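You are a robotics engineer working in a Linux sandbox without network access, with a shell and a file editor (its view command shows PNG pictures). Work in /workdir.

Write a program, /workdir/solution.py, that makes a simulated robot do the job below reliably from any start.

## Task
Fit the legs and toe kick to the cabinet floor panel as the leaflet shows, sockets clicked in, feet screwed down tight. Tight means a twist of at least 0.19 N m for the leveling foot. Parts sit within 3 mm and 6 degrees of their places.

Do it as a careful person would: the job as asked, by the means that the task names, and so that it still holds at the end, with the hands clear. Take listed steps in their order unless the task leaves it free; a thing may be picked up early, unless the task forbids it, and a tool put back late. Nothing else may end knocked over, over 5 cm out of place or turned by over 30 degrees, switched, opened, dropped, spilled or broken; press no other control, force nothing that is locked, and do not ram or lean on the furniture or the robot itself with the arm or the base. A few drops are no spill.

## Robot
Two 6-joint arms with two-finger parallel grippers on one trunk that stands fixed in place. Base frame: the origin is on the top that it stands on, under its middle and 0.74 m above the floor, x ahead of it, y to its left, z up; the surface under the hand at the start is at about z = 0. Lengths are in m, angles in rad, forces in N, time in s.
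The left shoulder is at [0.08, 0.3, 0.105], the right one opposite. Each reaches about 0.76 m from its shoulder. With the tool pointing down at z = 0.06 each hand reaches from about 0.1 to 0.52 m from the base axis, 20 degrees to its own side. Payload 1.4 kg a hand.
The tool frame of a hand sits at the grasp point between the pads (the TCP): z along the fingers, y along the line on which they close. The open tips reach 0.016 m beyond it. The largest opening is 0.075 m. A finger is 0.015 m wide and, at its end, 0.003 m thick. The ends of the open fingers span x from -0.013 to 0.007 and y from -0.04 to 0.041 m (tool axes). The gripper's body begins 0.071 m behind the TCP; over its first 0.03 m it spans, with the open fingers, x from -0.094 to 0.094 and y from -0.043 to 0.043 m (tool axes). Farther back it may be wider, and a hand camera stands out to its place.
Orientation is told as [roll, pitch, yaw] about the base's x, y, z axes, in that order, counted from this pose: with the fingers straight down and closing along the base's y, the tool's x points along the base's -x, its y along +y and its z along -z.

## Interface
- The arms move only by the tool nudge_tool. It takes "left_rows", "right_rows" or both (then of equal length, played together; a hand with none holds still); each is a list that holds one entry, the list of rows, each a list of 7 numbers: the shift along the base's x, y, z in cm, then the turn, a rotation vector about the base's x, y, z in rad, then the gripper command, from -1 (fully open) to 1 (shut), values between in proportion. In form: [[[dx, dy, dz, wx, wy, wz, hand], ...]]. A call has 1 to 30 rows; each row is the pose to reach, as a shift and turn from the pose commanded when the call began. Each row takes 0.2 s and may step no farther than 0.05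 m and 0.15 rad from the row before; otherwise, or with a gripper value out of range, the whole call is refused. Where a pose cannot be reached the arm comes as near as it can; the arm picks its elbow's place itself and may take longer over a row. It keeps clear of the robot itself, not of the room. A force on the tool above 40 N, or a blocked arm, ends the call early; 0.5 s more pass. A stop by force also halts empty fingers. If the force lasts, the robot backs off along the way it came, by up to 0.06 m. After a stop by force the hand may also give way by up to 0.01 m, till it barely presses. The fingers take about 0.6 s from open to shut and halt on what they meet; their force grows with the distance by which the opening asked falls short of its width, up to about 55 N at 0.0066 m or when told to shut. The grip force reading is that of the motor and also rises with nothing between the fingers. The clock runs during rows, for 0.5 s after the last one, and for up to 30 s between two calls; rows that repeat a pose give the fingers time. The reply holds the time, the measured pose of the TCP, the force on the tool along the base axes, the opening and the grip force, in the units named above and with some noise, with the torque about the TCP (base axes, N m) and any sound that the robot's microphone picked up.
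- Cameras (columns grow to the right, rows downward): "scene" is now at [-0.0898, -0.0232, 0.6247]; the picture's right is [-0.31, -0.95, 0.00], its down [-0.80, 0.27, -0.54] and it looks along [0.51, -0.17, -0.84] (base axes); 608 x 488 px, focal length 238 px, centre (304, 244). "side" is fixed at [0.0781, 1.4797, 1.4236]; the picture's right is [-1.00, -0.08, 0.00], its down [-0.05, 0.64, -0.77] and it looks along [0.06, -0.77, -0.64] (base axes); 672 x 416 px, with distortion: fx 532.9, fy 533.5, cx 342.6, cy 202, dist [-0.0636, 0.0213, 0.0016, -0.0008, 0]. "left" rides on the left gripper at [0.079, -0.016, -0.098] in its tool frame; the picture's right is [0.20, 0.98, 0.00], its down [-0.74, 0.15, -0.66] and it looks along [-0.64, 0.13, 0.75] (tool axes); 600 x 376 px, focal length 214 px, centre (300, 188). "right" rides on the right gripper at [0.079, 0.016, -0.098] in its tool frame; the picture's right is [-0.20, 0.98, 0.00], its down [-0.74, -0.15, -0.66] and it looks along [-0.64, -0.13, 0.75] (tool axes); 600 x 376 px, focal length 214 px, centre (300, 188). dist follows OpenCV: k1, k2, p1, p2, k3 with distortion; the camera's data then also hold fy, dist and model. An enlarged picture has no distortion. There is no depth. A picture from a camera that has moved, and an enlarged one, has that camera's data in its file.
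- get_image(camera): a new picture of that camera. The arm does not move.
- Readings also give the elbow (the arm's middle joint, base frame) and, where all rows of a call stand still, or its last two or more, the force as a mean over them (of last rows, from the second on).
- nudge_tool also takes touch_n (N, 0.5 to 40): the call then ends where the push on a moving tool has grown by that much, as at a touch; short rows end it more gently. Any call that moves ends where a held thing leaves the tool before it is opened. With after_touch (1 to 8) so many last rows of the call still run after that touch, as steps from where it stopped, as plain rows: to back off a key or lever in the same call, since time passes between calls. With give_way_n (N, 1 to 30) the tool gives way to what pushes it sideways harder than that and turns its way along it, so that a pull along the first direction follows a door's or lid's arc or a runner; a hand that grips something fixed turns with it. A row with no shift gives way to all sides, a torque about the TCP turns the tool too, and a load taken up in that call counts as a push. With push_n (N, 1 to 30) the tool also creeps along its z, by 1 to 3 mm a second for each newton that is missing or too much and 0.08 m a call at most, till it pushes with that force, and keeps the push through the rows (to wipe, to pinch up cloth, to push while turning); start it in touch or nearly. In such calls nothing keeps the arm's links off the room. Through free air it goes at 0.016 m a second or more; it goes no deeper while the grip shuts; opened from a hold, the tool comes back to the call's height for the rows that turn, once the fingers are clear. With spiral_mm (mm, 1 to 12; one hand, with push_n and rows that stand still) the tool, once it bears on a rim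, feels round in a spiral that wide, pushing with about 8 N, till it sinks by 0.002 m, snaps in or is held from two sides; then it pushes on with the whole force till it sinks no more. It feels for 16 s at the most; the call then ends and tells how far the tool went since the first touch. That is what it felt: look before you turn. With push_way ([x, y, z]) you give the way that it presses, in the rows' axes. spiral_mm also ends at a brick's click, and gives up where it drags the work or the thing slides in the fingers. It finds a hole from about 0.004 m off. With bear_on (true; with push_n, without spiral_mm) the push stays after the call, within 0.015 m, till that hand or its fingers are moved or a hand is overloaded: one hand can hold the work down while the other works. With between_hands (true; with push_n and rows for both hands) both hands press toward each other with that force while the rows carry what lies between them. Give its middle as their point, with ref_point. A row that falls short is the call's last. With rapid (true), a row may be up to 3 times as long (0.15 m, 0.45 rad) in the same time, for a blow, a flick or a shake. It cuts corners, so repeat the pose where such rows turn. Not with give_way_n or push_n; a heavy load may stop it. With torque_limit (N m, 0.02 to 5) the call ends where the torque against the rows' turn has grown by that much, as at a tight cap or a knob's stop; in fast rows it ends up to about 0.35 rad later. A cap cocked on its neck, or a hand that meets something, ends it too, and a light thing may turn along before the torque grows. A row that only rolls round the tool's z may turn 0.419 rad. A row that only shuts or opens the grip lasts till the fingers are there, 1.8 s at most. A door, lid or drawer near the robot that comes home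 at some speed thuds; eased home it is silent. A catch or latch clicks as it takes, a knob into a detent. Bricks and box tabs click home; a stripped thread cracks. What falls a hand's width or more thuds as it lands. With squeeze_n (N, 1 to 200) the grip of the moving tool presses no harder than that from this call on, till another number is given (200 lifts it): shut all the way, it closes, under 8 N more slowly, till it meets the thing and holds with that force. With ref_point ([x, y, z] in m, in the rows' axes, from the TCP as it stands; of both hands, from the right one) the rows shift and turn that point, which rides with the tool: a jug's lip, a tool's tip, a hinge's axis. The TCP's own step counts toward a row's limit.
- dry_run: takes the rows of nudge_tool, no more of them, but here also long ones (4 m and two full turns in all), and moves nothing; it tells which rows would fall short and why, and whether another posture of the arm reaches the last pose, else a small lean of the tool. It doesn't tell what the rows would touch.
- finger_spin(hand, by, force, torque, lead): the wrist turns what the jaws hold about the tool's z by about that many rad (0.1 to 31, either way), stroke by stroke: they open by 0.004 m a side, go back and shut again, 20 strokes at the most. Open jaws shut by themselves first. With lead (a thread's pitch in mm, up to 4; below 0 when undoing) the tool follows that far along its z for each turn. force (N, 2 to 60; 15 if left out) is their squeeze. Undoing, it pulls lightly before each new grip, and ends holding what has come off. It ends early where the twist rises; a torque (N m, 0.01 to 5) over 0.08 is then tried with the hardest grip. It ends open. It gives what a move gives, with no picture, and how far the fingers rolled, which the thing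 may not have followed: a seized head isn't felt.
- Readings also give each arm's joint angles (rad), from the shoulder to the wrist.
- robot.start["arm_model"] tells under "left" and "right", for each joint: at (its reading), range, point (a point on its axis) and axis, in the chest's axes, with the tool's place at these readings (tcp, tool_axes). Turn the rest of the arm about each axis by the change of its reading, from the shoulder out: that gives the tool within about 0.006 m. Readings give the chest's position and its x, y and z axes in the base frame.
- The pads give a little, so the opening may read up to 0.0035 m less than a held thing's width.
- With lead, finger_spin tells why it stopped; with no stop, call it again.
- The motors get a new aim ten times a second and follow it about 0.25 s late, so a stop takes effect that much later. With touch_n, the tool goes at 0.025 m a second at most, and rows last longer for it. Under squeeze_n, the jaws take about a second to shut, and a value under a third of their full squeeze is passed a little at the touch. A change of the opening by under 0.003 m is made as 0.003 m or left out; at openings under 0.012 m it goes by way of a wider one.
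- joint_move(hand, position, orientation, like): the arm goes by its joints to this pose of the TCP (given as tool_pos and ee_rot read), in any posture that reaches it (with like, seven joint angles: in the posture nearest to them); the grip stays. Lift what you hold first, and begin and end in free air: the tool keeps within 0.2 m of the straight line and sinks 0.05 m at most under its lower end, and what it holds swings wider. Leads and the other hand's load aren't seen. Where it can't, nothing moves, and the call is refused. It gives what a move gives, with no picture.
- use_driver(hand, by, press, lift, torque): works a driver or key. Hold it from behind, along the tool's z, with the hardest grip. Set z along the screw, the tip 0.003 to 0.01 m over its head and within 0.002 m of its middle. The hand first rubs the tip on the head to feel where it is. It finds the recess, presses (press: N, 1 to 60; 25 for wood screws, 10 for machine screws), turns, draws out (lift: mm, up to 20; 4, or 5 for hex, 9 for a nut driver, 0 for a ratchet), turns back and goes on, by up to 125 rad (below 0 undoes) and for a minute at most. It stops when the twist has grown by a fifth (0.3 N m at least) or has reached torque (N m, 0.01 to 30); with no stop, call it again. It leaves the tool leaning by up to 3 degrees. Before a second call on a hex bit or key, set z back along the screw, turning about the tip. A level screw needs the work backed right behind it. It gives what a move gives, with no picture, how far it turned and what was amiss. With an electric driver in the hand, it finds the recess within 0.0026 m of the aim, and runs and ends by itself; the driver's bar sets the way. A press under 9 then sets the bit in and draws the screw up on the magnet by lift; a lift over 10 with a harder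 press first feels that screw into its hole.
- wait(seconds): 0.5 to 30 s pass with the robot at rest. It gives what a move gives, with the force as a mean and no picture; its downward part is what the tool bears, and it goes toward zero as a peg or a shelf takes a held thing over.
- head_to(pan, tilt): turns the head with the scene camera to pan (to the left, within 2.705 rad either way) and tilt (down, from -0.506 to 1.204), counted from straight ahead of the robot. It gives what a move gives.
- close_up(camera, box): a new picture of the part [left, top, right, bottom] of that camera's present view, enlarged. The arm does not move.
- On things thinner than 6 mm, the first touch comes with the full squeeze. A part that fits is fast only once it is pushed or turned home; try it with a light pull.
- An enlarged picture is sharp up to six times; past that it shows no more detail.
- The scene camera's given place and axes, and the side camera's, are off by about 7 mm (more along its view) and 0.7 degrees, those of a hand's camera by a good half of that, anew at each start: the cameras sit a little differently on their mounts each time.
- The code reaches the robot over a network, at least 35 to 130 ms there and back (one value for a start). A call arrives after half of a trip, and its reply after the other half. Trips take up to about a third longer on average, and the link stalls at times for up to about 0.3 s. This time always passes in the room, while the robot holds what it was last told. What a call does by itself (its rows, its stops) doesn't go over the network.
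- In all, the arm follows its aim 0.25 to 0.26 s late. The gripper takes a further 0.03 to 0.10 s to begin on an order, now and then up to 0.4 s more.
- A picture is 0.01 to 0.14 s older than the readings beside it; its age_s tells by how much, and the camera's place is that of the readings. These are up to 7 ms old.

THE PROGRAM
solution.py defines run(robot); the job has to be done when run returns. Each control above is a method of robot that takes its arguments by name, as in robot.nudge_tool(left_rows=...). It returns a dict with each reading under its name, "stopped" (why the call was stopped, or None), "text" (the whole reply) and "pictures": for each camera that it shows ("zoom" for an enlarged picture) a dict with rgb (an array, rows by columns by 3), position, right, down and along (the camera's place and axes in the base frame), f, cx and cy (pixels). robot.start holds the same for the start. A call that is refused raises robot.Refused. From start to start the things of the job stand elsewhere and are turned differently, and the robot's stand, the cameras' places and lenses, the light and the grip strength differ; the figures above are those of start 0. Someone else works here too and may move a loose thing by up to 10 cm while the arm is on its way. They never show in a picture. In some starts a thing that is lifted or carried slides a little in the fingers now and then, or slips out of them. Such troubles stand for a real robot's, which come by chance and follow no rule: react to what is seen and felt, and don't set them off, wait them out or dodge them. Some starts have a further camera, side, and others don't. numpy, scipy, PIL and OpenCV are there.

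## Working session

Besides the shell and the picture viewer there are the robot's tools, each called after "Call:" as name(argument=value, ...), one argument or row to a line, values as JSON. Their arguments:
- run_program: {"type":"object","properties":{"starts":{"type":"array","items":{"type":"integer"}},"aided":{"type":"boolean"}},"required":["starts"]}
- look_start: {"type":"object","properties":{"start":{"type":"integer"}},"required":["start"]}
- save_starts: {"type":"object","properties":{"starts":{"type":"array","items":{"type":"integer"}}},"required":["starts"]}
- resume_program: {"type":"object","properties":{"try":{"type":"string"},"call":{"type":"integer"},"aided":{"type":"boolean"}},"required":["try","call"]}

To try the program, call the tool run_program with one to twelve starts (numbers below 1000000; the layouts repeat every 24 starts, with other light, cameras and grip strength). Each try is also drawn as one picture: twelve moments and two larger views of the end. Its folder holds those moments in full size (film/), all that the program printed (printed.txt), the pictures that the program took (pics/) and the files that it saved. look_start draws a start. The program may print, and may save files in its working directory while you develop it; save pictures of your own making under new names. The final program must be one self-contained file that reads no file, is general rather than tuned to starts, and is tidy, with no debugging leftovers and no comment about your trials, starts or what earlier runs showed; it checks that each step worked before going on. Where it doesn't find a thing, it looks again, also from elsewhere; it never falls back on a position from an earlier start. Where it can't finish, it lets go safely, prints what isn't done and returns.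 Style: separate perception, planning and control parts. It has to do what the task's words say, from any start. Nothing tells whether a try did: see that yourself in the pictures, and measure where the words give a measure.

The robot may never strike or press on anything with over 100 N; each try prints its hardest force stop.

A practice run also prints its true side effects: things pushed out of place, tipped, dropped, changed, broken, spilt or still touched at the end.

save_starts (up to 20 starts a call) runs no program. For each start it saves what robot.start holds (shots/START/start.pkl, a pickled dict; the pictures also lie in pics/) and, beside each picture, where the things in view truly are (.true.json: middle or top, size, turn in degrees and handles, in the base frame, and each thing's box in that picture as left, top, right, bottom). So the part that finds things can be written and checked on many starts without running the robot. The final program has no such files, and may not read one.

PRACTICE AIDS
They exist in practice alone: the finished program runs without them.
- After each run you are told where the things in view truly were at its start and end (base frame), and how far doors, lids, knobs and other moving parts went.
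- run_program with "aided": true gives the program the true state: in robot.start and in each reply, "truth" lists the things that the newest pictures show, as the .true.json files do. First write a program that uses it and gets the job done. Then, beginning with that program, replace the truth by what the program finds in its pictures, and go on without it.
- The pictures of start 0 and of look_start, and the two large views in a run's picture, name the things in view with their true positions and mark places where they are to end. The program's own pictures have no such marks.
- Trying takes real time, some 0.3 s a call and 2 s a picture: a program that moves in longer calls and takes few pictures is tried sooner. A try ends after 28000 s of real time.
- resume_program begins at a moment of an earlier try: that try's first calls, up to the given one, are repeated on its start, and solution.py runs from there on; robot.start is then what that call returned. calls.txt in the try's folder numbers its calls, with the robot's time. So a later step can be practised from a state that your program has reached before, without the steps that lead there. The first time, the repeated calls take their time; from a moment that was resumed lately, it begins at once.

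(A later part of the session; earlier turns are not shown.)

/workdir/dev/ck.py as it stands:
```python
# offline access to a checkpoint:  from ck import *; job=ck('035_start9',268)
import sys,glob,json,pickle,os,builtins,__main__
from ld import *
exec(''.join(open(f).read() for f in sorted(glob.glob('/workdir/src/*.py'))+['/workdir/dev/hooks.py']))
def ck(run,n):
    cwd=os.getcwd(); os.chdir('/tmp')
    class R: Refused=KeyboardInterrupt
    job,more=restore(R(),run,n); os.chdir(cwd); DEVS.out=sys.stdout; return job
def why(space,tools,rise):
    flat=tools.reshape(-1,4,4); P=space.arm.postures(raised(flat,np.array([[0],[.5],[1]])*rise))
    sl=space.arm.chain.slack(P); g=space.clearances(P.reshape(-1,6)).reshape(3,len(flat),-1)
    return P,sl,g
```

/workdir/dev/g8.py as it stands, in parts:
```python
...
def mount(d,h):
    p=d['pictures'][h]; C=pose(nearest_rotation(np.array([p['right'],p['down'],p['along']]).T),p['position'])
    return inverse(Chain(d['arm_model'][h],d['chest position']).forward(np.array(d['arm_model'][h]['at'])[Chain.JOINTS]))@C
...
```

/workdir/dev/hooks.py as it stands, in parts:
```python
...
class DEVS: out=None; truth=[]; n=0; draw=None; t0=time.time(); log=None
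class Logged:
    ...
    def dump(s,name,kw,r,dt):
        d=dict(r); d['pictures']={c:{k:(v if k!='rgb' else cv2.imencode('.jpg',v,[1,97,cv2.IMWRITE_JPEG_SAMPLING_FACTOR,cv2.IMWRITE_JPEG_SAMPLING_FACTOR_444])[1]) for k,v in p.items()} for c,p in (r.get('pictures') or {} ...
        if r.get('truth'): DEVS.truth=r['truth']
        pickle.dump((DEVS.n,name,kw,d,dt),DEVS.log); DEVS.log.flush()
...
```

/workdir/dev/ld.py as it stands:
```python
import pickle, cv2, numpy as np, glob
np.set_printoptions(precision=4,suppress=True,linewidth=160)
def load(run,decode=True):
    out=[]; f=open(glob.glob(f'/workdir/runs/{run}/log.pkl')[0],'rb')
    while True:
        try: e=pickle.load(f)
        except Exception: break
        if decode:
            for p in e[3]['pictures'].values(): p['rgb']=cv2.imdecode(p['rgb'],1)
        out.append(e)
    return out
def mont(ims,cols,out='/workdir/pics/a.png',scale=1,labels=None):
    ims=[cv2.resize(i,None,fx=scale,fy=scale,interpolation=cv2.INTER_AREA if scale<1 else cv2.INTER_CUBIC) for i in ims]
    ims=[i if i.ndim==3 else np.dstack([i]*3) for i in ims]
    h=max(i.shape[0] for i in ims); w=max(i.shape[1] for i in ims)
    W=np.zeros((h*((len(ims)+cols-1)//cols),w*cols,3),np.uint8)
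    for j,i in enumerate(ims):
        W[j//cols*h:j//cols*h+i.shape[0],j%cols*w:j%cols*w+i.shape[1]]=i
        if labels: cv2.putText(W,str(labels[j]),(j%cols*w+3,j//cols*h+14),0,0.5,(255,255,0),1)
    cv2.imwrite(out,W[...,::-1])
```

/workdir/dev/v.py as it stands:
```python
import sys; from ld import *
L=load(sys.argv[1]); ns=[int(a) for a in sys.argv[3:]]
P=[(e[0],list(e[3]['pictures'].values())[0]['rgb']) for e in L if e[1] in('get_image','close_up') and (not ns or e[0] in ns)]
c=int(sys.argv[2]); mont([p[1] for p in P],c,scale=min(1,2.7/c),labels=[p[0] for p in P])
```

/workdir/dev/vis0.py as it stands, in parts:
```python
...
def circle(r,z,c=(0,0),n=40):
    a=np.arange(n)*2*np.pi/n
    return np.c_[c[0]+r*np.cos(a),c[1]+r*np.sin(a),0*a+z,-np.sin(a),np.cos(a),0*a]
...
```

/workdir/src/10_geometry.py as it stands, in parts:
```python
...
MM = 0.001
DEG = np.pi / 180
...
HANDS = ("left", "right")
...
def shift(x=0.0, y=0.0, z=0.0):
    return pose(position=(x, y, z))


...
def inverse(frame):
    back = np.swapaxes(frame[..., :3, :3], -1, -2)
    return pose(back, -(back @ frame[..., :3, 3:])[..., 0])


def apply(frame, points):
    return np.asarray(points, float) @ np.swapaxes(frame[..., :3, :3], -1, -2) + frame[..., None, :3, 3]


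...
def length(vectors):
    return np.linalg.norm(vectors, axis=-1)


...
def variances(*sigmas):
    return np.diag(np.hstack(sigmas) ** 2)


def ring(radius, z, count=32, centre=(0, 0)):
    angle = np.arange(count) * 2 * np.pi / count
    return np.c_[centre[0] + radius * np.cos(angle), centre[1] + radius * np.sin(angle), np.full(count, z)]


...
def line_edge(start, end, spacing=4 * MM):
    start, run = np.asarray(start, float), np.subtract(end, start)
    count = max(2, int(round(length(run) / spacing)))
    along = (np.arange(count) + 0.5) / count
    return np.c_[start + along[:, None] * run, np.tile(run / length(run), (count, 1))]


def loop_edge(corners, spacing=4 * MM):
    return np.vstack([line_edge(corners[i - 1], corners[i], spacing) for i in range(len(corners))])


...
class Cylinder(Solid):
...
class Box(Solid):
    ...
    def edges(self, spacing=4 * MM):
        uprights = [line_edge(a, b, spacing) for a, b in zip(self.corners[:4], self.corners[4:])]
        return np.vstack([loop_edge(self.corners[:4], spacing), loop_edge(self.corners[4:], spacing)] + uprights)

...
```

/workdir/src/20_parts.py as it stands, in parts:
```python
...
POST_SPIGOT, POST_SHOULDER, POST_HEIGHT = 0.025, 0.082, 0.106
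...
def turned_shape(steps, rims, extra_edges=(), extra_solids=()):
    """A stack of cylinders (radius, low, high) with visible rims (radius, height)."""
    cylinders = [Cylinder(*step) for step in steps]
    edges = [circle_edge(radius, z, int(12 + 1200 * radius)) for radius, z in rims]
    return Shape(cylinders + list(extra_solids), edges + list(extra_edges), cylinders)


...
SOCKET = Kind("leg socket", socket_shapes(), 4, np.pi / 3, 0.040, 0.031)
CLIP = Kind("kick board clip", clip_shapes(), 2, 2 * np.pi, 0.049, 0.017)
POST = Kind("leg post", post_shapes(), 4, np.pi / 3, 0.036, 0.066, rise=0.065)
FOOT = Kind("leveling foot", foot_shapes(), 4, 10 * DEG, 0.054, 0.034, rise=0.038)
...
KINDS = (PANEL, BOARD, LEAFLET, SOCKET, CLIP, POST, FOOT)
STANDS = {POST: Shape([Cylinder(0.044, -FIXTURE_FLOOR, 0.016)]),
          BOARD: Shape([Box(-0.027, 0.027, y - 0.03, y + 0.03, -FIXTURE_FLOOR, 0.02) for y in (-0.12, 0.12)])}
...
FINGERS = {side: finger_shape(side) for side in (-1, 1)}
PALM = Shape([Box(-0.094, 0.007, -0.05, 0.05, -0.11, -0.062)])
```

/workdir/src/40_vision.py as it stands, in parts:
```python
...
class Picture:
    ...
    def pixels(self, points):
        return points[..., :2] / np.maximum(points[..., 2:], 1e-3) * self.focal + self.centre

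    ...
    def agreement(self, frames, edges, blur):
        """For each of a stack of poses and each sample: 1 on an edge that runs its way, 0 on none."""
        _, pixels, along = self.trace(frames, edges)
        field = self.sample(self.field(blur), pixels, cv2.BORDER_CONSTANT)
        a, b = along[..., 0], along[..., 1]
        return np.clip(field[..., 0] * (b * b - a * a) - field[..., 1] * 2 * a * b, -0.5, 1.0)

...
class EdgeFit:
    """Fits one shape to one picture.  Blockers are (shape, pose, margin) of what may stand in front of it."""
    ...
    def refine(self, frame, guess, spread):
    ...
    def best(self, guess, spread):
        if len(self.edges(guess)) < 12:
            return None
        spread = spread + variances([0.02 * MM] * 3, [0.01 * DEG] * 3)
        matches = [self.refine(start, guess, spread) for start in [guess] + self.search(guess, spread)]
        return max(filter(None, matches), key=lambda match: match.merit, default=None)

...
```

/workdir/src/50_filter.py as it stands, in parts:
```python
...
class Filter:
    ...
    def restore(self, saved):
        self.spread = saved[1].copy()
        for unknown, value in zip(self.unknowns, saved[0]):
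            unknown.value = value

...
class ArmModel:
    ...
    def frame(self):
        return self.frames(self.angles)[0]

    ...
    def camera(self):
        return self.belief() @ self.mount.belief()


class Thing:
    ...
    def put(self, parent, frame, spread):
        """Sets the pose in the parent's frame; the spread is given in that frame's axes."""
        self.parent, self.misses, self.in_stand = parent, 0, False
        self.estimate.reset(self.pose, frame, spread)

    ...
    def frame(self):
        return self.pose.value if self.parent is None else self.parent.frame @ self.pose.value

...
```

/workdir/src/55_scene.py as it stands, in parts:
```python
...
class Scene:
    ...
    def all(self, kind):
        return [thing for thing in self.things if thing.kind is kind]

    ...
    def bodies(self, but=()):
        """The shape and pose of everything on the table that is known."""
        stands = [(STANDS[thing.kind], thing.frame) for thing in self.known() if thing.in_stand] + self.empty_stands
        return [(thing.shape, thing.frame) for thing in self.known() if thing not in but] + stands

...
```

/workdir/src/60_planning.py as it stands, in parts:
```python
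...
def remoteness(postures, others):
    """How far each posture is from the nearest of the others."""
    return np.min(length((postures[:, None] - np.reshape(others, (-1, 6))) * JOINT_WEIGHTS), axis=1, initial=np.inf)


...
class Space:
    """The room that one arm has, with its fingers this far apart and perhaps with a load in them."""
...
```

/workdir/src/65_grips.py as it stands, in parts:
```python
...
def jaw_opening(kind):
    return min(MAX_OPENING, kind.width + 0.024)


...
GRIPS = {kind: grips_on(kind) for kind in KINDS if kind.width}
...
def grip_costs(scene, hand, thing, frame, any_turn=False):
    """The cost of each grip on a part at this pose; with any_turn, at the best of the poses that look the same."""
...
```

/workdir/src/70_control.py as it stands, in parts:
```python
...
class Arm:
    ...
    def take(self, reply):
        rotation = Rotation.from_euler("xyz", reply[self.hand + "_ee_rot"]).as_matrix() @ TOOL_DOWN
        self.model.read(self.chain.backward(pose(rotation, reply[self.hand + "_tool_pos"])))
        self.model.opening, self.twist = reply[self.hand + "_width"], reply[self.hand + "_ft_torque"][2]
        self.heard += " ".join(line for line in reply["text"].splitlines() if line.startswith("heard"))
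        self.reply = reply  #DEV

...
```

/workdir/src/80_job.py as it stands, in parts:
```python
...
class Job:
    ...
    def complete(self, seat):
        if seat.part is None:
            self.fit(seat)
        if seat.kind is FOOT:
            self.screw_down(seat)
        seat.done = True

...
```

```bash
cd /workdir/dev && python - <<'E'
from ck import *
job=ck('035_start2',388); sc=job.scene; seat=next(s for s in job.seats if not s.done)
job=ck('035_start2',392); sc=job.scene; seat=next(s for s in job.seats if not s.done)
th=[t for t in sc.all(POST) if not t.fitted][0]; th.put(None,shift(.158,-.473,.004),np.zeros((6,6))); th.in_stand=True
goal=sc.panel.frame@seat.on_panel; print(goal[:3,3],th.frame[:3,3],[ (round(1e3*x,1)) for x in sc.arms['right'].base.value[:3,3]])
for h in HANDS:
    a=grip_costs(sc,h,th,th.frame); b=grip_costs(sc,h,th,goal,True); print(h,np.isfinite(a).sum(),np.isfinite(b).sum(),np.min(a+b))
    th.spin_known=True; b=grip_costs(sc,h,th,goal,True); print(np.isfinite(b).sum(),np.min(a+b)); th.spin_known=False
sp=Space(sc,'right',jaw_opening(POST),but=[th],alone=True)
P,sl,gap=why(sp,goal@GRIPS[POST][0],POST.rise)
np.set_printoptions(linewidth=200)
print(np.round(100*sl.min(0).reshape(36,9).T).astype(int)); print(np.round(1e3*gap.min(0).min(1).reshape(36,9).T).astype(int));print(gap.min(0).argmin(1).reshape(36,9).T, gap.shape)
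print(np.round(100*remoteness(P[0],sp.refusals).reshape(36,9).T).astype(int).min())
print([ (i+3,[k.name for k in KINDS if k.shape is s or k.probe is s]) for i,(s,f) in enumerate(sc.bodies(but=[th]))])
E
```

```text
[ 0.17 -0.35  0.02] [ 0.16 -0.47  0.  ] [np.float64(65.3), np.float64(-298.4), np.float64(-2.1)]
left 0 0 inf
0 inf
right 149 0 inf
54 3.9675279931275336
[[ -87  -79  -69  -60  -50  -38  -31  -27  -22  -16   -9   -1    9   19   29   29   31   25   15    5   -4  -12  -19  -24  -29  -32  -41  -51  -61  -71  -79  -88  -96 -104 -104  -96]
 [ -80  -69  -57  -44  -31  -25  -21  -16  -11   -4    2    9   15   21   25   27   26   24   19   13    6    0   -7  -13  -18  -23  -26  -34  -47  -59  -71  -82  -93 -104 -102  -91]
 [ -71  -56  -41  -26  -19  -16  -12   -7   -3    2    6   10   14   16   18   19   19   18   15   12    9    5    0   -5   -9  -13  -17  -21  -30  -45  -60  -74  -89 -103 -100  -85]
 [ -59  -40  -22  -14  -11   -9   -6   -3    0    3    5    7    9   10   11   11   11   10    9    8    6    4    2   -1   -4   -7  -10  -13  -15  -27  -45  -64  -83 -102  -96  -78]
 [ -41  -18  -10   -8   -7   -5   -4   -2   -1    0    1    1    2    2    3    3    3    3    2    2    1    0   -1   -2   -3   -4   -6   -7   -9  -11  -25  -49  -74 -100  -91  -66]
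 [ -14   -7   -7   -6   -6   -5   -5   -5   -5   -5   -5   -5   -5   -5   -5   -5   -5   -5   -5   -5   -5   -5   -5   -5   -5   -5   -6   -6   -7   -7   -7  -24  -57  -96  -81  -45]
 [  -8   -9   -8   -8   -8   -8   -8   -8   -9  -10  -10  -11  -12  -12  -13  -13  -13  -13  -12  -12  -11  -10   -9   -9   -8   -8   -8   -8   -8   -9   -9   -8  -22  -85  -57   -6]
 [ -18  -15  -13  -12  -11  -11  -12  -13  -14  -15  -16  -17  -18  -19  -20  -20  -20  -20  -19  -18  -17  -16  -14  -13  -12  -11  -11  -11  -12  -14  -16  -19  -23  -21  -23  -21]
 [ -27  -21  -17  -15  -14  -14  -15  -17  -18  -20  -22  -23  -25  -26  -27  -27  -27  -26  -25  -24  -23  -21  -19  -18  -16  -15  -14  -15  -16  -19  -23  -31  -43  -61  -53  -37]]
[[-12 -15   0  20  19  18  13  10   5   0  -2  -2 -17 -34 -51 -55 -54 -45 -25  -8  -1  -1   2   8  11  15  18  20  24  28  30  30  30  21   1 -14]
 [ -5  -6   8  13  13  13  11  10   6   4   4   3 -17 -28 -37 -42 -43 -29 -28  -8   5   4   4   8  11  12  14  13  14  17  21  27  30  30   9  -6]
 [ 11   7   5   5   7  10  11  10   8   8  10   3  -7 -13 -25 -26 -27 -20  -6  -4  11   9   8   8  11  10  10   6   5   5   8  13  20  28  24  16]
 [ -3  -6  -6  -3   3   8  11  10  11  14  18  16   9  -3 -10 -10 -11  -7   2  13  20  16  12  10  11  10   7   0  -5  -6  -5  -1   6  15  11   3]
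 [-16 -16 -15  -8   2   8  11  12  15  20  26  26  12   2  -3  -2  -3  -1   6  18  30  23  18  14  11  11   5  -3 -12 -16 -16 -14  -6   5   0 -10]
 [-25 -25 -19  -9   2   9  11  15  21  27  32  20  10   3   0   1   0   1   6  14  25  31  24  18  13  10   5  -2 -13 -22 -26 -23 -15  -4  -9 -19]
 [-32 -30 -21  -8   1   8  13  19  26  29  27  18  11   7   5   7   6   5   8  13  12  20  24  23  16  10   6  -2 -14 -25 -32 -30 -22 -20 -20 -26]
 [-38 -33 -21  -8   2   8  15  23  28  29  25  19  15  13  12  11  -3  -6  -4  -5  -4  10  17  27  19  12   5  -3 -14 -27 -38 -38 -43 -41 -44 -38]
 [-49 -34 -22  -9   1   9  18  26  28  28  24  20  16  13  13   1 -12 -13 -12 -13 -12   0  15  27  23  14   5  -3 -14 -28 -39 -57 -57 -57 -57 -57]]
[[13 13 13 13 24 24 24 24 24 24 24 24 24 24 24 24 24 24 24 24 24 24 24 24 24 24 24 24 24 24  9  9  9 13 13 13]
 [13 13 13 24 24 24 24 24 24 24 24 24 24 24 24 24 24 24 24 24 24 24 24 24 24 24 24 24 24 24 24 24  9  9 13 13]
 [24 24 24 24 24 24 24 24 24 24 24 24 24 24 24 24 24 24 24 24 24 24 24 24 24 24 24 24 24 24 24 24 24 24 13 13]
 [24 24 24 24 24 24 24 24 24 24 24 24 24 24 24 24 24 24 24 24 24 24 24 24 24 24 24 24 24 24 24 24 24 24 24 24]
 [24 24 24 24 24 24 24 24 24 24 24 24 24 24 24 24 24 24 24 24 24 24 24 24 24 24 24 24 24 24 24 24 24 24 24 24]
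 [24 24 24 24 24 24 24 24 24 24  9 24 24 24 24 24 24 24 24 24 24 24 24 24 24 24 24 24 24 24 24 24 24 24 24 24]
 [24 24 24 24 24 24 24 24 24 24 24 24 24 24 24 24 24 24 24 13 13 13 13 24 24 24 24 24 24 24 24 24 24 24 24 24]
 [24 24 24 24 24 24 24 24 24 24 24 24 24 24 24 13 13 13 13 13 13 13 13 24 24 24 24 24 24 24 24 24 24 24 24 24]
 [24 24 24 24 24 24 24 24 24 24 24 24 24 24 24 13 13 13 13 13 13 13 13 13 24 24 24 24 24 24 24 24 24 24 24 24]] (3, 324, 25)
172
[(3, ['floor panel']), (4, ['toe kick board']), (5, ['leaflet']), (6, ['leg socket']), (7, ['leg socket']), (8, ['leg socket']), (9, ['leg socket']), (10, ['kick board clip']), (11, ['kick board clip']), (12, ['leg post']), (13, ['leg post']), (14, ['leg post']), (15, ['leveling foot']), (16, ['leveling foot']), (17, ['leveling foot']), (18, ['leveling foot']), (19, []), (20, []), (21, []), (22, []), (23, [])]
```

```bash
cd /workdir/dev && python - <<'E'
from ld import *
import collections
for r in ['035_start0','035_start2','035_start4','035_start11']:
    L=load(r,False); C=collections.defaultdict(list)
    for n,name,kw,d,dt in L: C[name].append(dt)
    print(r,{k:(len(v),round(sum(v))) for k,v in C.items()}, open(f'/workdir/runs/{r}/out.txt').readlines()[-1][:14])
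E
cd ..; grep -h "MOVED" runs/035_start*/out.txt | awk '{print $4,$5,$6}' | sed 's/ [0-9.]*$//; s/ None//' | sort | uniq -c; grep -h -c "LOST" runs/035_start*/out.txt; grep -h "missing" runs/035_start2/out.txt | tail -1 | cut -c1-200;  grep -h "missing" runs/035_start9/out.txt | tail -1| cut -c1-200; grep -c missing runs/035_start*/out.txt
```

```text
035_start0 {'start': (1, 0), 'nudge_tool': (591, 2131), 'get_image': (167, 103), 'joint_move': (4, 6), 'close_up': (109, 114), 'dry_run': (32, 14)} [903 2587s]   
035_start2 {'start': (1, 0), 'nudge_tool': (254, 749), 'get_image': (87, 56), 'close_up': (37, 51), 'dry_run': (27, 11)} [405 1012s]   
035_start4 {'start': (1, 0), 'nudge_tool': (745, 2527), 'get_image': (170, 109), 'joint_move': (2, 2), 'close_up': (82, 90), 'dry_run': (21, 5)} [1020 2899s]  
035_start11 {'start': (1, 0), 'nudge_tool': (418, 1281), 'get_image': (122, 72), 'close_up': (51, 50), 'dry_run': (4, 1)} [595 1514s]   
     11 kick board clip
     16 leg post
     14 leg socket
     23 toe kick board
0
0
0
0
0
0
[404 1009s] missing []
[49 163s] missing ['leg post', 'leg post', 'leg post', 'leg post', 'leveling foot', 'leveling foot', 'leveling foot', 'leveling foot']
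runs/035_start0/out.txt:13
runs/035_start11/out.txt:11
runs/035_start2/out.txt:24
runs/035_start4/out.txt:8
runs/035_start5/out.txt:4
runs/035_start9/out.txt:15
```

```bash
cd /workdir && awk -F'[][ ]' '$2>=16 && $2<=50' runs/035_start9/out.txt | grep -E " move |FOUND|missing" | sed 's/lead.*//; s/leveling foot/F/g; s/leg post/P/g; s/leg socket/S/g; s/kick board clip/C/g' | cut -c1-130; cd dev; python v.py 035_start9 4 $(seq 17 49)
```

```text
[17 32s]   move right t 26.4 tool [ 208.2 -140.3  178.7] 
[18 34s]     FOUND toe kick board q 0.82 n 260 s 3.4 d 0.37 [310  37   4] True err [-4.6  6.8 -0.4] yaw 0.1 tilt 0/0.5
[18 38s] missing ['leaflet', 'S', 'S', 'S', 'S', 'C', 'C', 'P', 'P', 'P', 'P', 'F', 'F', 'F', 'F']
[19 44s]   move left t 34.5 tool [262.7 114.2 244.8] 
[20 50s]     FOUND S q 0.85 n 121 s 0.8 d 0.35 [232 110   0] True err [-4.5  6.  -0.1] yaw -19.0 tilt 0/0.1
[20 50s]     FOUND S q 0.80 n 118 s 2.1 d 0.36 [144 122   0] True err [-4.9  5.2 -0.1] yaw 8.0 tilt 0/0.0
[20 50s]     FOUND S q 0.72 n 110 s 2.4 d 0.38 [237 208   0] True err [-4.7  5.8  0.2] yaw 26.9 tilt 0/0.1
[20 50s]     FOUND S q 0.71 n 109 s 2.1 d 0.38 [152 221   0] True err [-4.8  6.   0.4] yaw 5.9 tilt 0/0.1
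[20 50s]     FOUND C q 0.65 n 111 s 1.0 d 0.38 [353 125   1] True err [-3.4 11.7  1.4] yaw 26.9 tilt 0/0.1
[20 50s]     FOUND P q 0.56 n 119 s 2.0 d 0.34 [223 103   6] True err [ -7.6 577.9   1.9] yaw -0.3 tilt 0/0.4
[20 50s] missing ['leaflet', 'C', 'P', 'P', 'P', 'F', 'F', 'F', 'F']
[21 58s]   move left t 43.9 tool [280.  247.5 192.3] 
[22 65s]     FOUND C q 0.67 n 113 s 14.5 d 0.42 [454 115   0] True err [-4.8 11.7 -0. ] yaw 7.0 tilt 0/0.1
[22 65s] missing ['leaflet', 'P', 'P', 'P', 'F', 'F', 'F', 'F']
[23 71s]   move right t 51.5 tool [ 98.3 -39.8 208.8] 
[24 78s] missing ['leaflet', 'P', 'P', 'P', 'F', 'F', 'F', 'F']
[25 84s]   move left t 58.5 tool [189.6 116.6 195.8] 
[26 87s]     FOUND leaflet q 0.86 n 89 s 6.2 d 0.61 [ 445 -310    2] True 
[26 88s]     FOUND P q 0.54 n 118 s 0.7 d 0.29 [131 122   4] True err [-28.9 596.8  -0.5] yaw -0.0 tilt 0/0.1
[26 88s] missing ['P', 'P', 'P', 'F', 'F', 'F', 'F']
[27 92s]   move right t 62.5 tool [ 67.3 -96.1 189.6] 
[28 94s] missing ['P', 'P', 'P', 'F', 'F', 'F', 'F']
[29 98s]   move left t 66.9 tool [150.  178.6 172.5] 
[30 101s]   move left t 69.4 tool [148.6 165.7 169.2] 
[31 106s] missing ['P', 'P', 'P', 'P', 'F', 'F', 'F', 'F']
[32 111s]   move left t 75.2 tool [157.1  82.1 177.9] 
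[33 114s] missing ['P', 'P', 'P', 'P', 'F', 'F', 'F', 'F']
[34 118s]   move right t 80.3 tool [176.  -36.6 184.3] 
[35 120s]   move left t 81.8 tool [190.2  82.4 203.8] 
[36 121s]   move left t 83.0 tool [196.4  82.1 209.2] 
[37 125s] missing ['leaflet', 'P', 'P', 'P', 'P', 'F', 'F', 'F', 'F']
[38 129s]   move right t 87.1 tool [183.9 -36.9 193.9] 
[39 131s]   move right t 88.9 tool [ 268.1 -100.4  253.9] 
[40 133s]   move right t 91.1 tool [ 363.7 -178.7  239.1] 
[41 135s]     FOUND leaflet q 0.84 n 157 s 6.4 d 0.37 [ 441 -307    2] True 
[41 137s] missing ['P', 'P', 'P', 'P', 'F', 'F', 'F', 'F']
[42 141s]   move right t 96.6 tool [ 117.5 -163.1  211. ] 
[43 144s] missing ['P', 'P', 'P', 'P', 'F', 'F', 'F', 'F']
[44 150s]   move left t 103.1 tool [129.5 181.5 173.6] 
[45 152s] missing ['P', 'P', 'P', 'P', 'F', 'F', 'F', 'F']
[46 156s]   move left t 107.4 tool [226.9 266.5 169.6] 
[47 158s] missing ['P', 'P', 'P', 'P', 'F', 'F', 'F', 'F']
[48 160s]   move left t 110.3 tool [265.9 311.3 190.9] 
[49 163s] missing ['P', 'P', 'P', 'P', 'F', 'F', 'F', 'F']
[50 169s]   move left t 115.8 tool [188.6 453.1 200.6] 
```

View /workdir/pics/a.png

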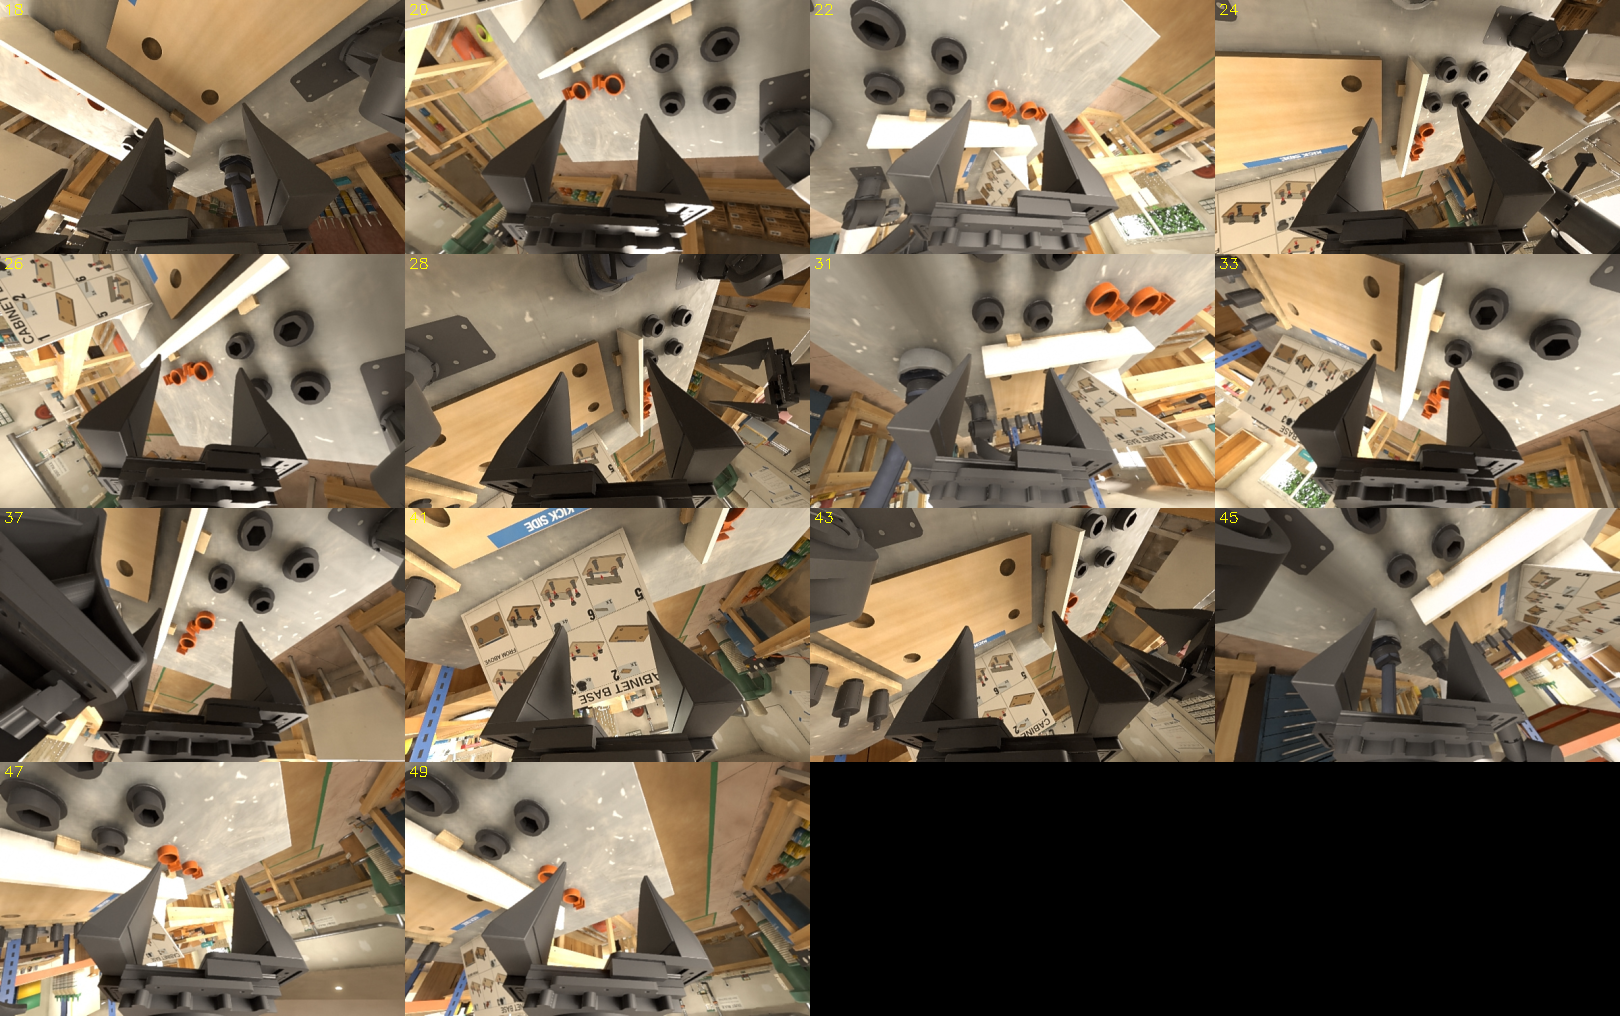

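```bash
cd /workdir/dev && cat >> ck.py <<'E'
class Done(BaseException): pass
def replay(run,n,upto,draw=None,patch=None):
    """runs the job from checkpoint n on the logged replies"""
    L={e[0]:e for e in load(run,False) if n<e[0]<=upto}
    class R:
        Refused=KeyboardInterrupt
        def __getattr__(s,k):
            def f(**kw):
                while DEVS.n in L and L[DEVS.n][1]!=k and k in('get_image','close_up'): 
                    e=L[DEVS.n]; [a.take(e[3]) for a in job.arms.values() if e[1]=='nudge_tool']; DEVS.n+=1
                if DEVS.n not in L: raise Done
                if L[DEVS.n][1]!=k:
                    DEVS.n-=1; j=max(i for i in L if i<=DEVS.n and L[i][1]=='nudge_tool'); return L[j][3] if k!='dry_run' else {'text':''}
                d=dict(L[DEVS.n][3]); d['pictures']={c:dict(p,rgb=cv2.imdecode(p['rgb'],1)) for c,p in d['pictures'].items()}; return d
            return f
    os.chdir('/tmp'); job,more=restore(R(),run,n); DEVS.out=sys.stdout; DEVS.draw=draw
    try:
        for seat in job.seats:
            if not seat.done: job.complete(seat)
    except Done: pass
    return job
def overlay(view,shape,frame,thing=None,scale=2,crop=True):
    fit=view.fit(shape,thing); e=fit.edges(frame,10**4); px=view.picture.pixels(apply(frame,e[:,:3])); ag=view.picture.agreement(frame[None],e,1.0)[0]
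    im=cv2.resize((255*(view.picture.rgb/255)**.55).astype(np.uint8),None,fx=scale,fy=scale,interpolation=cv2.INTER_CUBIC)
    for p,a in zip(px,ag): cv2.circle(im,tuple(np.round(((p+.5)*scale-.5)*16).astype(int)),20,(0,255,0) if a>.4 else (255,0,0),-1,cv2.LINE_AA,4)
    if crop and len(px):
        lo=np.maximum((px.min(0)-20)*scale,0).astype(int); hi=((px.max(0)+20)*scale).astype(int); im=im[lo[1]:hi[1],lo[0]:hi[0]]
    return im
E
python - <<'E' | grep -v "move\|track" | cut -c1-150
from ck import *
ims=[]
def draw(tag,view,thing,m,extra):
    if thing.held and view.picture.focal>250: ims.append(overlay(view,thing.shape,m.frame,thing,3))
def checkpoint(*a): pass
replay('035_start0',370,391,draw)
mont(ims[:4],4)
E
```

```text
[370 0s] CARRY right leg post [ 0.36 -0.43  0.  ] [ 0.36 -0.31  0.02] True 2.1406673369774145 [ -3.49 -19.8  -19.8 ]
[378 2s] pick miss [  2.17   1.11   4.76  -3.75 -11.11   4.37] [  3.25   0.66   4.8  -11.66  -2.96   0.97]
[379 2s] pick miss [-0.11 -0.36  1.84 -4.34 -2.23  0.98] [  3.17   0.4    6.09 -13.83  -4.08   1.46]
[380 2s] gripped 0.035 0.036
[383 3s] spin leg post 0 
[383 3s]    MOVED leg post 0.45 [  0.27  -0.13   2.97 -23.6  -46.55  18.24]
```

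View /workdir/pics/a.png

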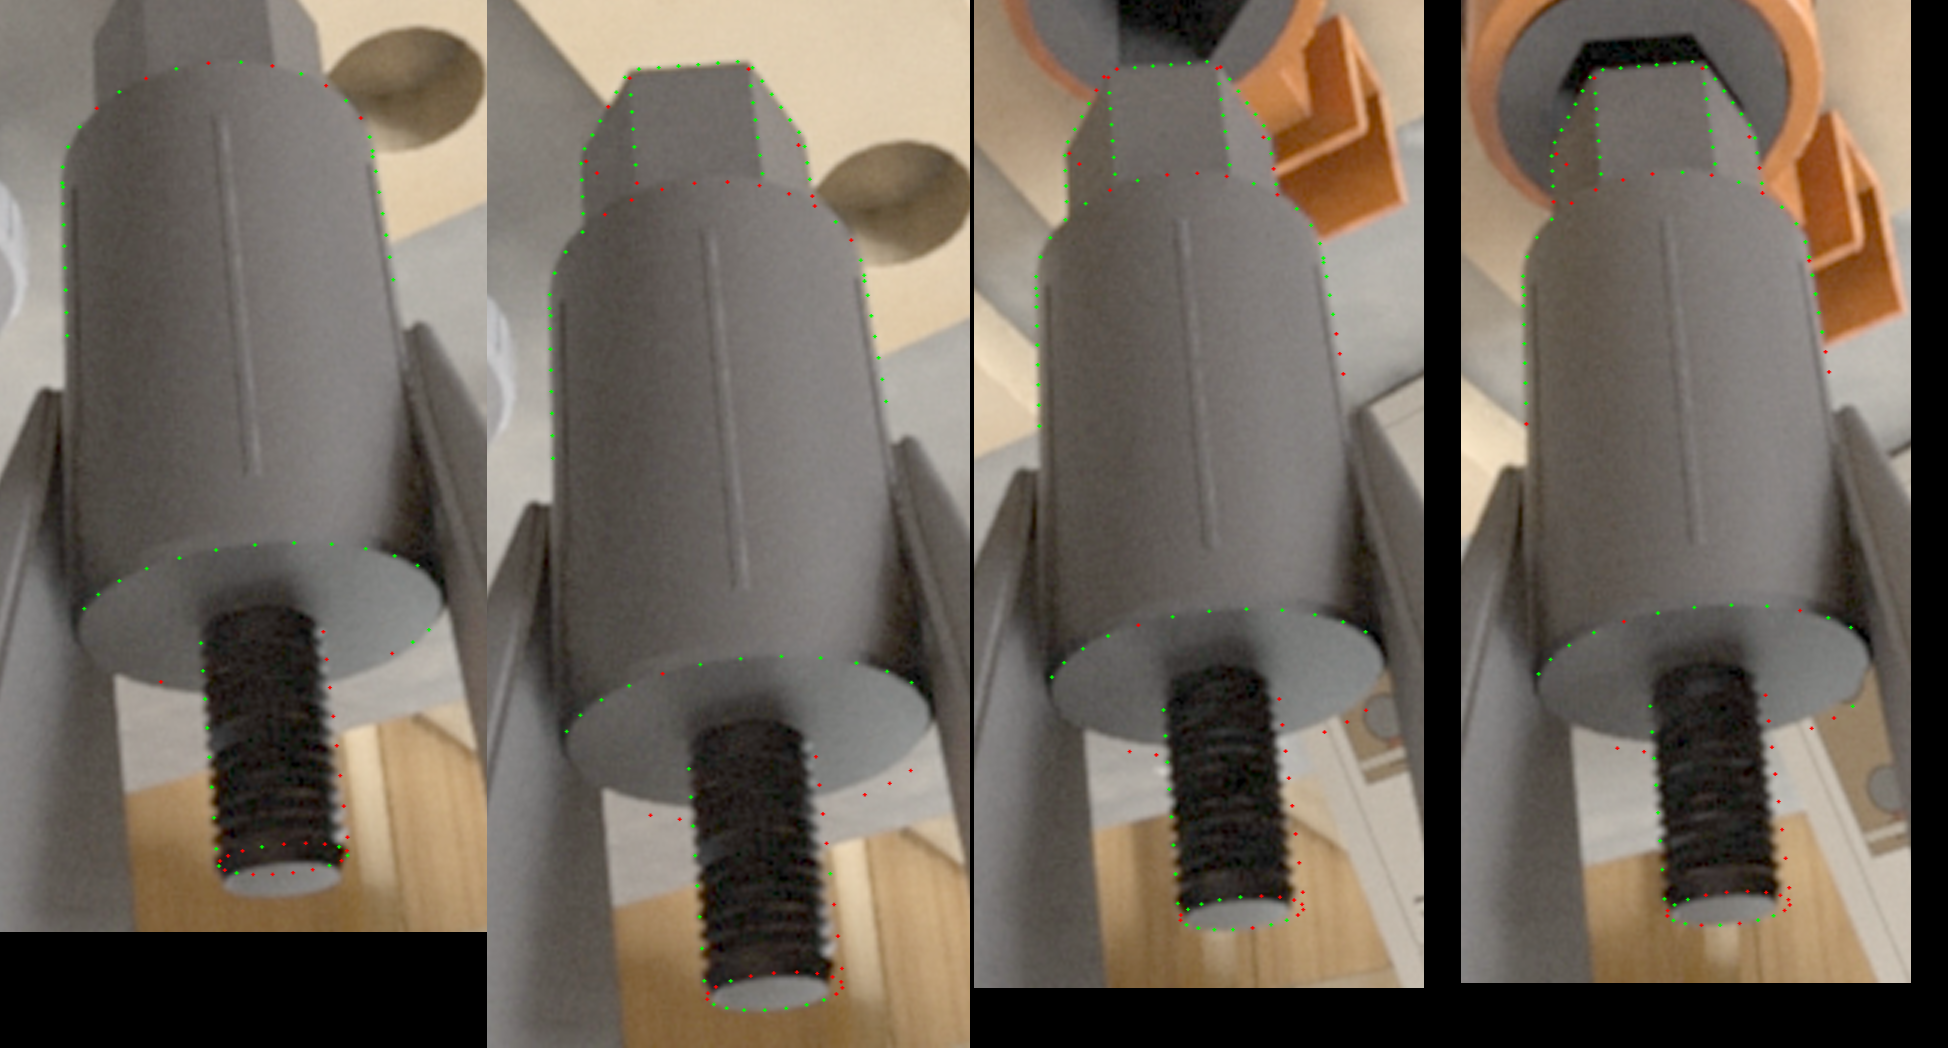

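```bash
cd /workdir/dev && cat > col.py <<'E'
from ck import *
import contextlib,io
S=[]
def draw(tag,view,thing,m,extra):
    if thing.kind in(POST,FOOT,SOCKET,CLIP) and tag=='track' and extra and length(m.frame[:3,3])<.24 and view.picture.focal>300 and (thing.held or not thing.fitted):
        if S and S[-1]['n']==DEVS.n and S[-1]['id']==id(thing): S.pop()
        S.append(dict(n=DEVS.n,id=id(thing),kind=thing.kind.name,held=thing.held,spin=thing.spin_known,rgb=view.picture.rgb,f=view.picture.focal,c=view.picture.centre,frame=m.frame,tool=inverse(view.arm.mount.value),opening=view.arm.opening,up=view.camera[2,:3]))
def checkpoint(*a): pass
for run,segs in {'035_start0':[(340,362),(370,391),(400,424),(431,452)],'035_start4':[(243,264),(273,293),(400,421),(430,457),(606,627),(715,736)],'035_start2':[(300,321),(329,348),(356,378)],'035_start11':None}.items():
    cks=sorted(int(f.split('_')[-1][:-4]) for f in glob.glob(f'/workdir/runs/{run}/ck_*'))
    if segs is None: segs=[(a,min(b,a+22)) for a,b in zip(cks,cks[1:]) if 240<a<430]
    for a,b in segs:
        try:
            with contextlib.redirect_stdout(io.StringIO()): replay(run,a,b,draw)
        except Exception as e: print(run,a,repr(e))
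    print(run,len(S),flush=True)
pickle.dump(S,open('/workdir/dev/samples.pk','wb'))
import collections; print(collections.Counter((s['kind'],s['held'],s['spin']) for s in S))
E
time python col.py
```

```text
035_start0 15
035_start4 715 FileNotFoundError(2, 'No such file or directory')
035_start4 34
035_start2 48
035_start11 65
Counter({('leg post', True, True): 44, ('leg post', False, False): 14, ('leveling foot', True, True): 4, ('leg post', True, False): 2, ('leveling foot', False, True): 1})
real	1m35.909s
user	1m34.437s
sys	0m1.770s
```

```bash
cd /workdir/dev && cat > fitpost.py <<'E'
from ck import *
S=[s for s in pickle.load(open('/workdir/dev/samples.pk','rb')) if s['kind']=='leg post']
S=[s for s in S if s['held'] and s['spin']][::3]+[s for s in S if not s['held']][::2]
for s in S:
    s['pic']=Picture(s['rgb'],s['f'],s['c']); t=s['tool']
    s['bl']=[(PALM,t,2*MM)]+[(FINGERS[k],t@shift(y=k*s['opening']/2),1.5*MM) for k in FINGERS]
    if not s['held']: s['bl'].append((STANDS[POST],s['frame'],-6*MM))
def shape(p,whole):
    p={k:v*MM for k,v in p.items()}
    steps=[(.018,p['low']-.8*MM,p['sh']),(p['rs'],p['sh'],p['top'])]
    rims=[(.018,p['low']),(p['rsh'],p['sh']),(p['rt'],p['top'])]
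    c=ring(p['hex'],0.0,6); sp=[loop_edge(c,2.5*MM)]+[line_edge(k,k+.02*Z,3*MM) for k in c]
    steps[1]=(p['rs'],p['sh'],p['top']-.3*MM)
    return turned_shape(steps,rims,sp,[Cylinder(.0119,0,POST_SPIGOT)]) if whole else turned_shape(steps,rims)
def score(p,keep=False,wide=False):
    sh={w:shape(p,w) for w in(True,False)}; q=[]
    for s in S:
        fit=EdgeFit(s['pic'],sh[s['held']],s['bl']); sp=variances([1.5*MM]*3,[1.2*DEG]*3)
        m=fit.best(s['frame'],sp) if wide else fit.refine(s['frame'],s['frame'],sp)
        q.append(m.quality)
        if keep: s['frame']=m.frame
    q=np.array(q); h=np.array([s['held'] for s in S]); return q[h].mean(),q[~h].mean()
p=dict(low=25.8,sh=81.8,rsh=18,top=106,rs=5.5,rt=5.3,hex=13.8)
print(score(p,True,True),score(p,True,True))
for it in range(2):
    for k in ['top','rs','rt','sh','low','hex']:
        d=np.array([-2,-1,0,1,2])*(.6 if k in('top','sh','low') else .2)
        r=np.array([score({**p,k:p[k]+x}) for x in d]); p[k]+=d[(r@[2,1]).argmax()]; print(k,round(p[k],2),r.T.round(3).tolist(),flush=True); score(p,True)
    score(p,True,True)
ims=[]
class V: pass
for s in S[::3][:8]:
    v=V(); v.picture=s['pic']; v.fit=lambda sh,t,s=s: EdgeFit(s['pic'],sh,s['bl']); ims.append(overlay(v,shape(p,s['held']),s['frame'],None,2))
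mont(ims,8)
E
time python fitpost.py
```

```text
(np.float64(0.6020616151206988), np.float64(0.5901503591421465)) (np.float64(0.6049896964881573), np.float64(0.5916360344732653))
top 106.6 [[0.553, 0.602, 0.605, 0.602, 0.552], [0.582, 0.586, 0.59, 0.601, 0.586]]
rs 5.7 [[0.577, 0.593, 0.603, 0.613, 0.602], [0.57, 0.578, 0.601, 0.618, 0.628]]
rt 4.9 [[0.624, 0.622, 0.612, 0.601, 0.591], [0.663, 0.643, 0.62, 0.595, 0.582]]
sh 81.8 [[0.572, 0.604, 0.624, 0.609, 0.618], [0.63, 0.673, 0.664, 0.619, 0.586]]
low 25.2 [[0.625, 0.632, 0.624, 0.605, 0.58], [0.642, 0.65, 0.664, 0.672, 0.674]]
hex 14.0 [[0.582, 0.613, 0.632, 0.638, 0.629], [0.649, 0.649, 0.649, 0.649, 0.649]]
top 106.6 [[0.594, 0.625, 0.643, 0.622, 0.555], [0.59, 0.616, 0.655, 0.672, 0.633]]
rs 5.7 [[0.627, 0.64, 0.643, 0.631, 0.611], [0.607, 0.631, 0.655, 0.668, 0.647]]
rt 4.9 [[0.629, 0.639, 0.643, 0.64, 0.63], [0.595, 0.631, 0.655, 0.639, 0.608]]
sh 81.2 [[0.587, 0.632, 0.643, 0.624, 0.64], [0.647, 0.69, 0.655, 0.605, 0.576]]
low 25.2 [[0.602, 0.629, 0.633, 0.617, 0.592], [0.666, 0.681, 0.691, 0.696, 0.696]]
hex 14.0 [[0.601, 0.626, 0.633, 0.627, 0.604], [0.691, 0.691, 0.691, 0.691, 0.691]]
real	0m19.978s
user	0m19.671s
sys	0m0.693s
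```

View /workdir/pics/a.png

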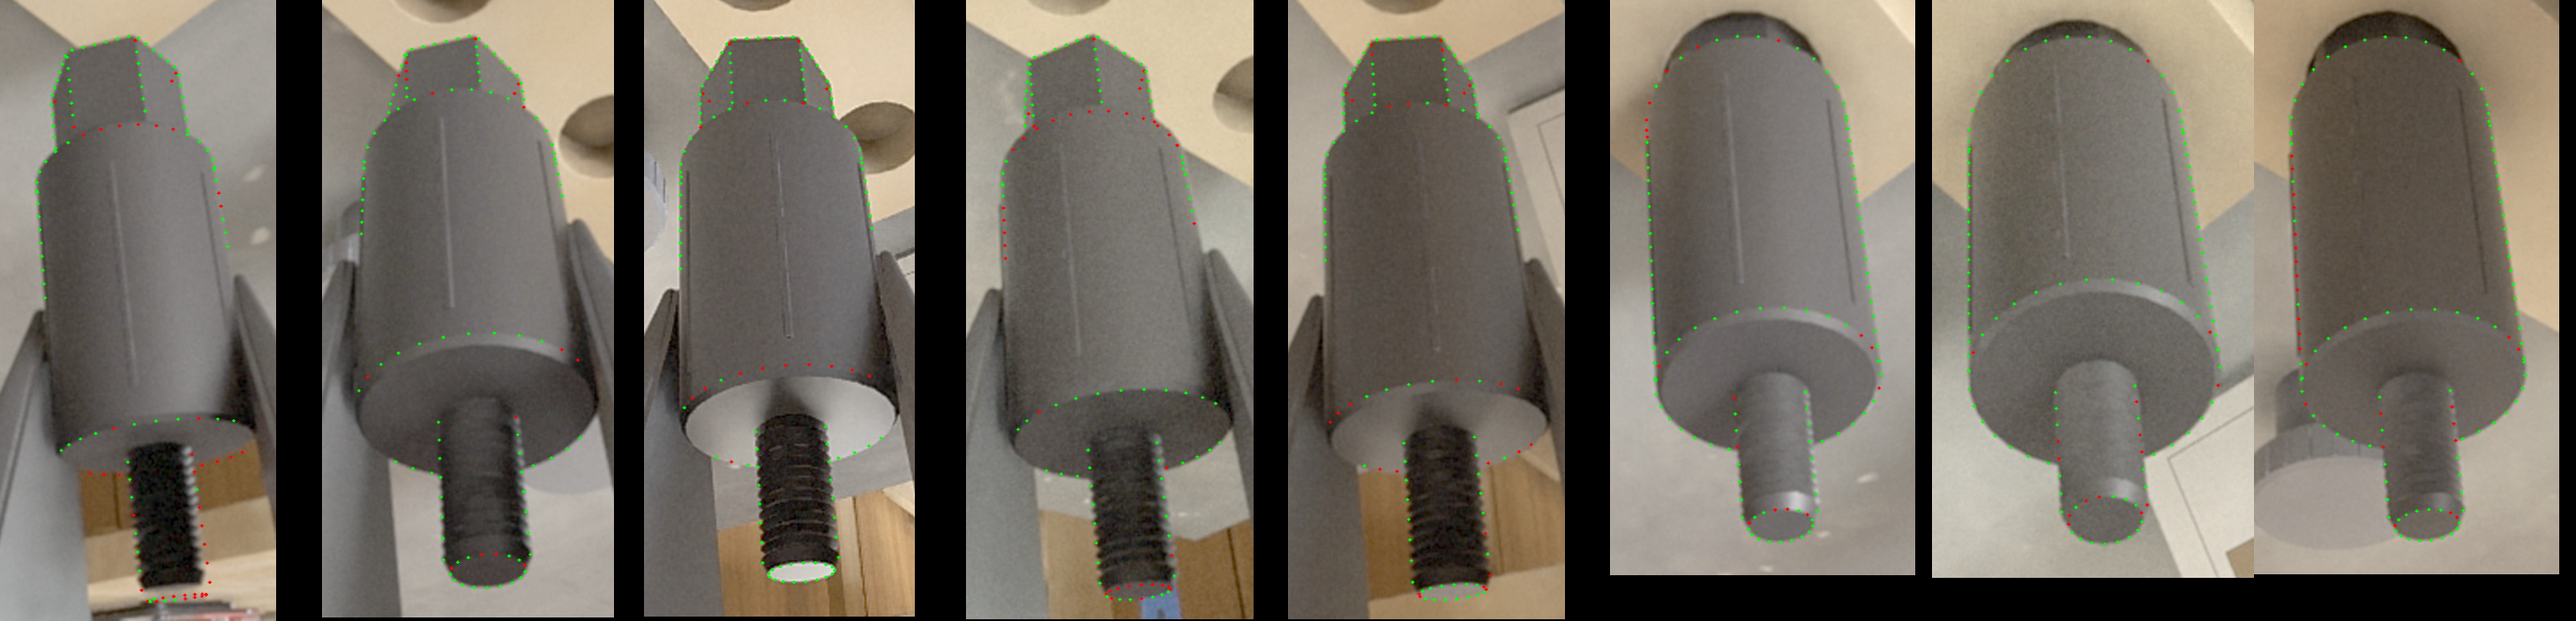

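```bash
cd /workdir/dev && sed -i "s/rims=\[(.018,p\['low'\]),(p\['rsh'\],p\['sh'\]),(p\['rt'\],p\['top'\])\]/rims=[(.018,p['low']),(.018,p['sh']-MM),(.017,p['sh']),(p['rt'],p['top'])]/; s/steps=\[(.018,p\['low'\]-.8\*MM,p\['sh'\])/steps=[(.018,p['low']-.2*MM,p['sh']-MM)/; s/p=dict(low=25.8,sh=81.8,rsh=18,top=106,rs=5.5,rt=5.3,hex=13.8)/p=dict(low=25.2,sh=82,top=106,rs=5.7,rt=4.9,hex=14.0)/; s/(.6 if k/(.4 if k/" fitpost.py && sed -i "s/steps\[1\]=(p\['rs'\],p\['sh'\],p\['top'\]-.3\*MM)/steps[1]=(p['rs'],p['sh'],p['top']-1*MM)/" fitpost.py && python fitpost.py; cat ed.py
```

```text
(np.float64(0.6449719862303869), np.float64(0.6949545548554165)) (np.float64(0.6455788856326004), np.float64(0.6968095061049225))
top 106.0 [[0.577, 0.615, 0.646, 0.644, 0.595], [0.642, 0.666, 0.697, 0.696, 0.668]]
rs 5.7 [[0.637, 0.645, 0.646, 0.636, 0.615], [0.654, 0.676, 0.697, 0.708, 0.69]]
rt 4.9 [[0.634, 0.642, 0.646, 0.641, 0.631], [0.64, 0.677, 0.697, 0.674, 0.642]]
sh 82.0 [[0.574, 0.64, 0.646, 0.609, 0.575], [0.667, 0.698, 0.697, 0.659, 0.629]]
low 25.2 [[0.632, 0.644, 0.646, 0.635, 0.615], [0.68, 0.688, 0.697, 0.704, 0.707]]
hex 13.8 [[0.631, 0.647, 0.646, 0.63, 0.601], [0.697, 0.697, 0.697, 0.697, 0.697]]
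top 106.0 [[0.577, 0.618, 0.647, 0.64, 0.588], [0.642, 0.666, 0.697, 0.696, 0.668]]
rs 5.7 [[0.636, 0.645, 0.647, 0.636, 0.615], [0.654, 0.676, 0.697, 0.708, 0.69]]
rt 4.9 [[0.634, 0.643, 0.647, 0.643, 0.633], [0.64, 0.677, 0.697, 0.674, 0.642]]
sh 82.0 [[0.58, 0.64, 0.647, 0.608, 0.559], [0.667, 0.698, 0.697, 0.659, 0.629]]
low 25.2 [[0.622, 0.639, 0.647, 0.642, 0.626], [0.68, 0.688, 0.697, 0.704, 0.707]]
hex 13.8 [[0.604, 0.631, 0.647, 0.646, 0.63], [0.697, 0.697, 0.697, 0.697, 0.697]]
def rep(f,*pairs):
    import glob
    p=glob.glob('/workdir/src/%s*'%f)[0] if not f.startswith('/') else f; s=open(p).read()
    for a,b in zip(pairs[::2],pairs[1::2]):
        assert s.count(a)==1,(s.count(a),a)
        s=s.replace(a,b)
    open(p,'w').write(s)
def cut(f,start,end,new):
    import glob
    p=glob.glob('/workdir/src/%s*'%f)[0]; s=open(p).read()
    assert s.count(start)==1,(s.count(start),start)
    a=s.index(start); b=s.index(end,a+1) if end else len(s)
    open(p,'w').write(s[:a]+new+s[b:])
```

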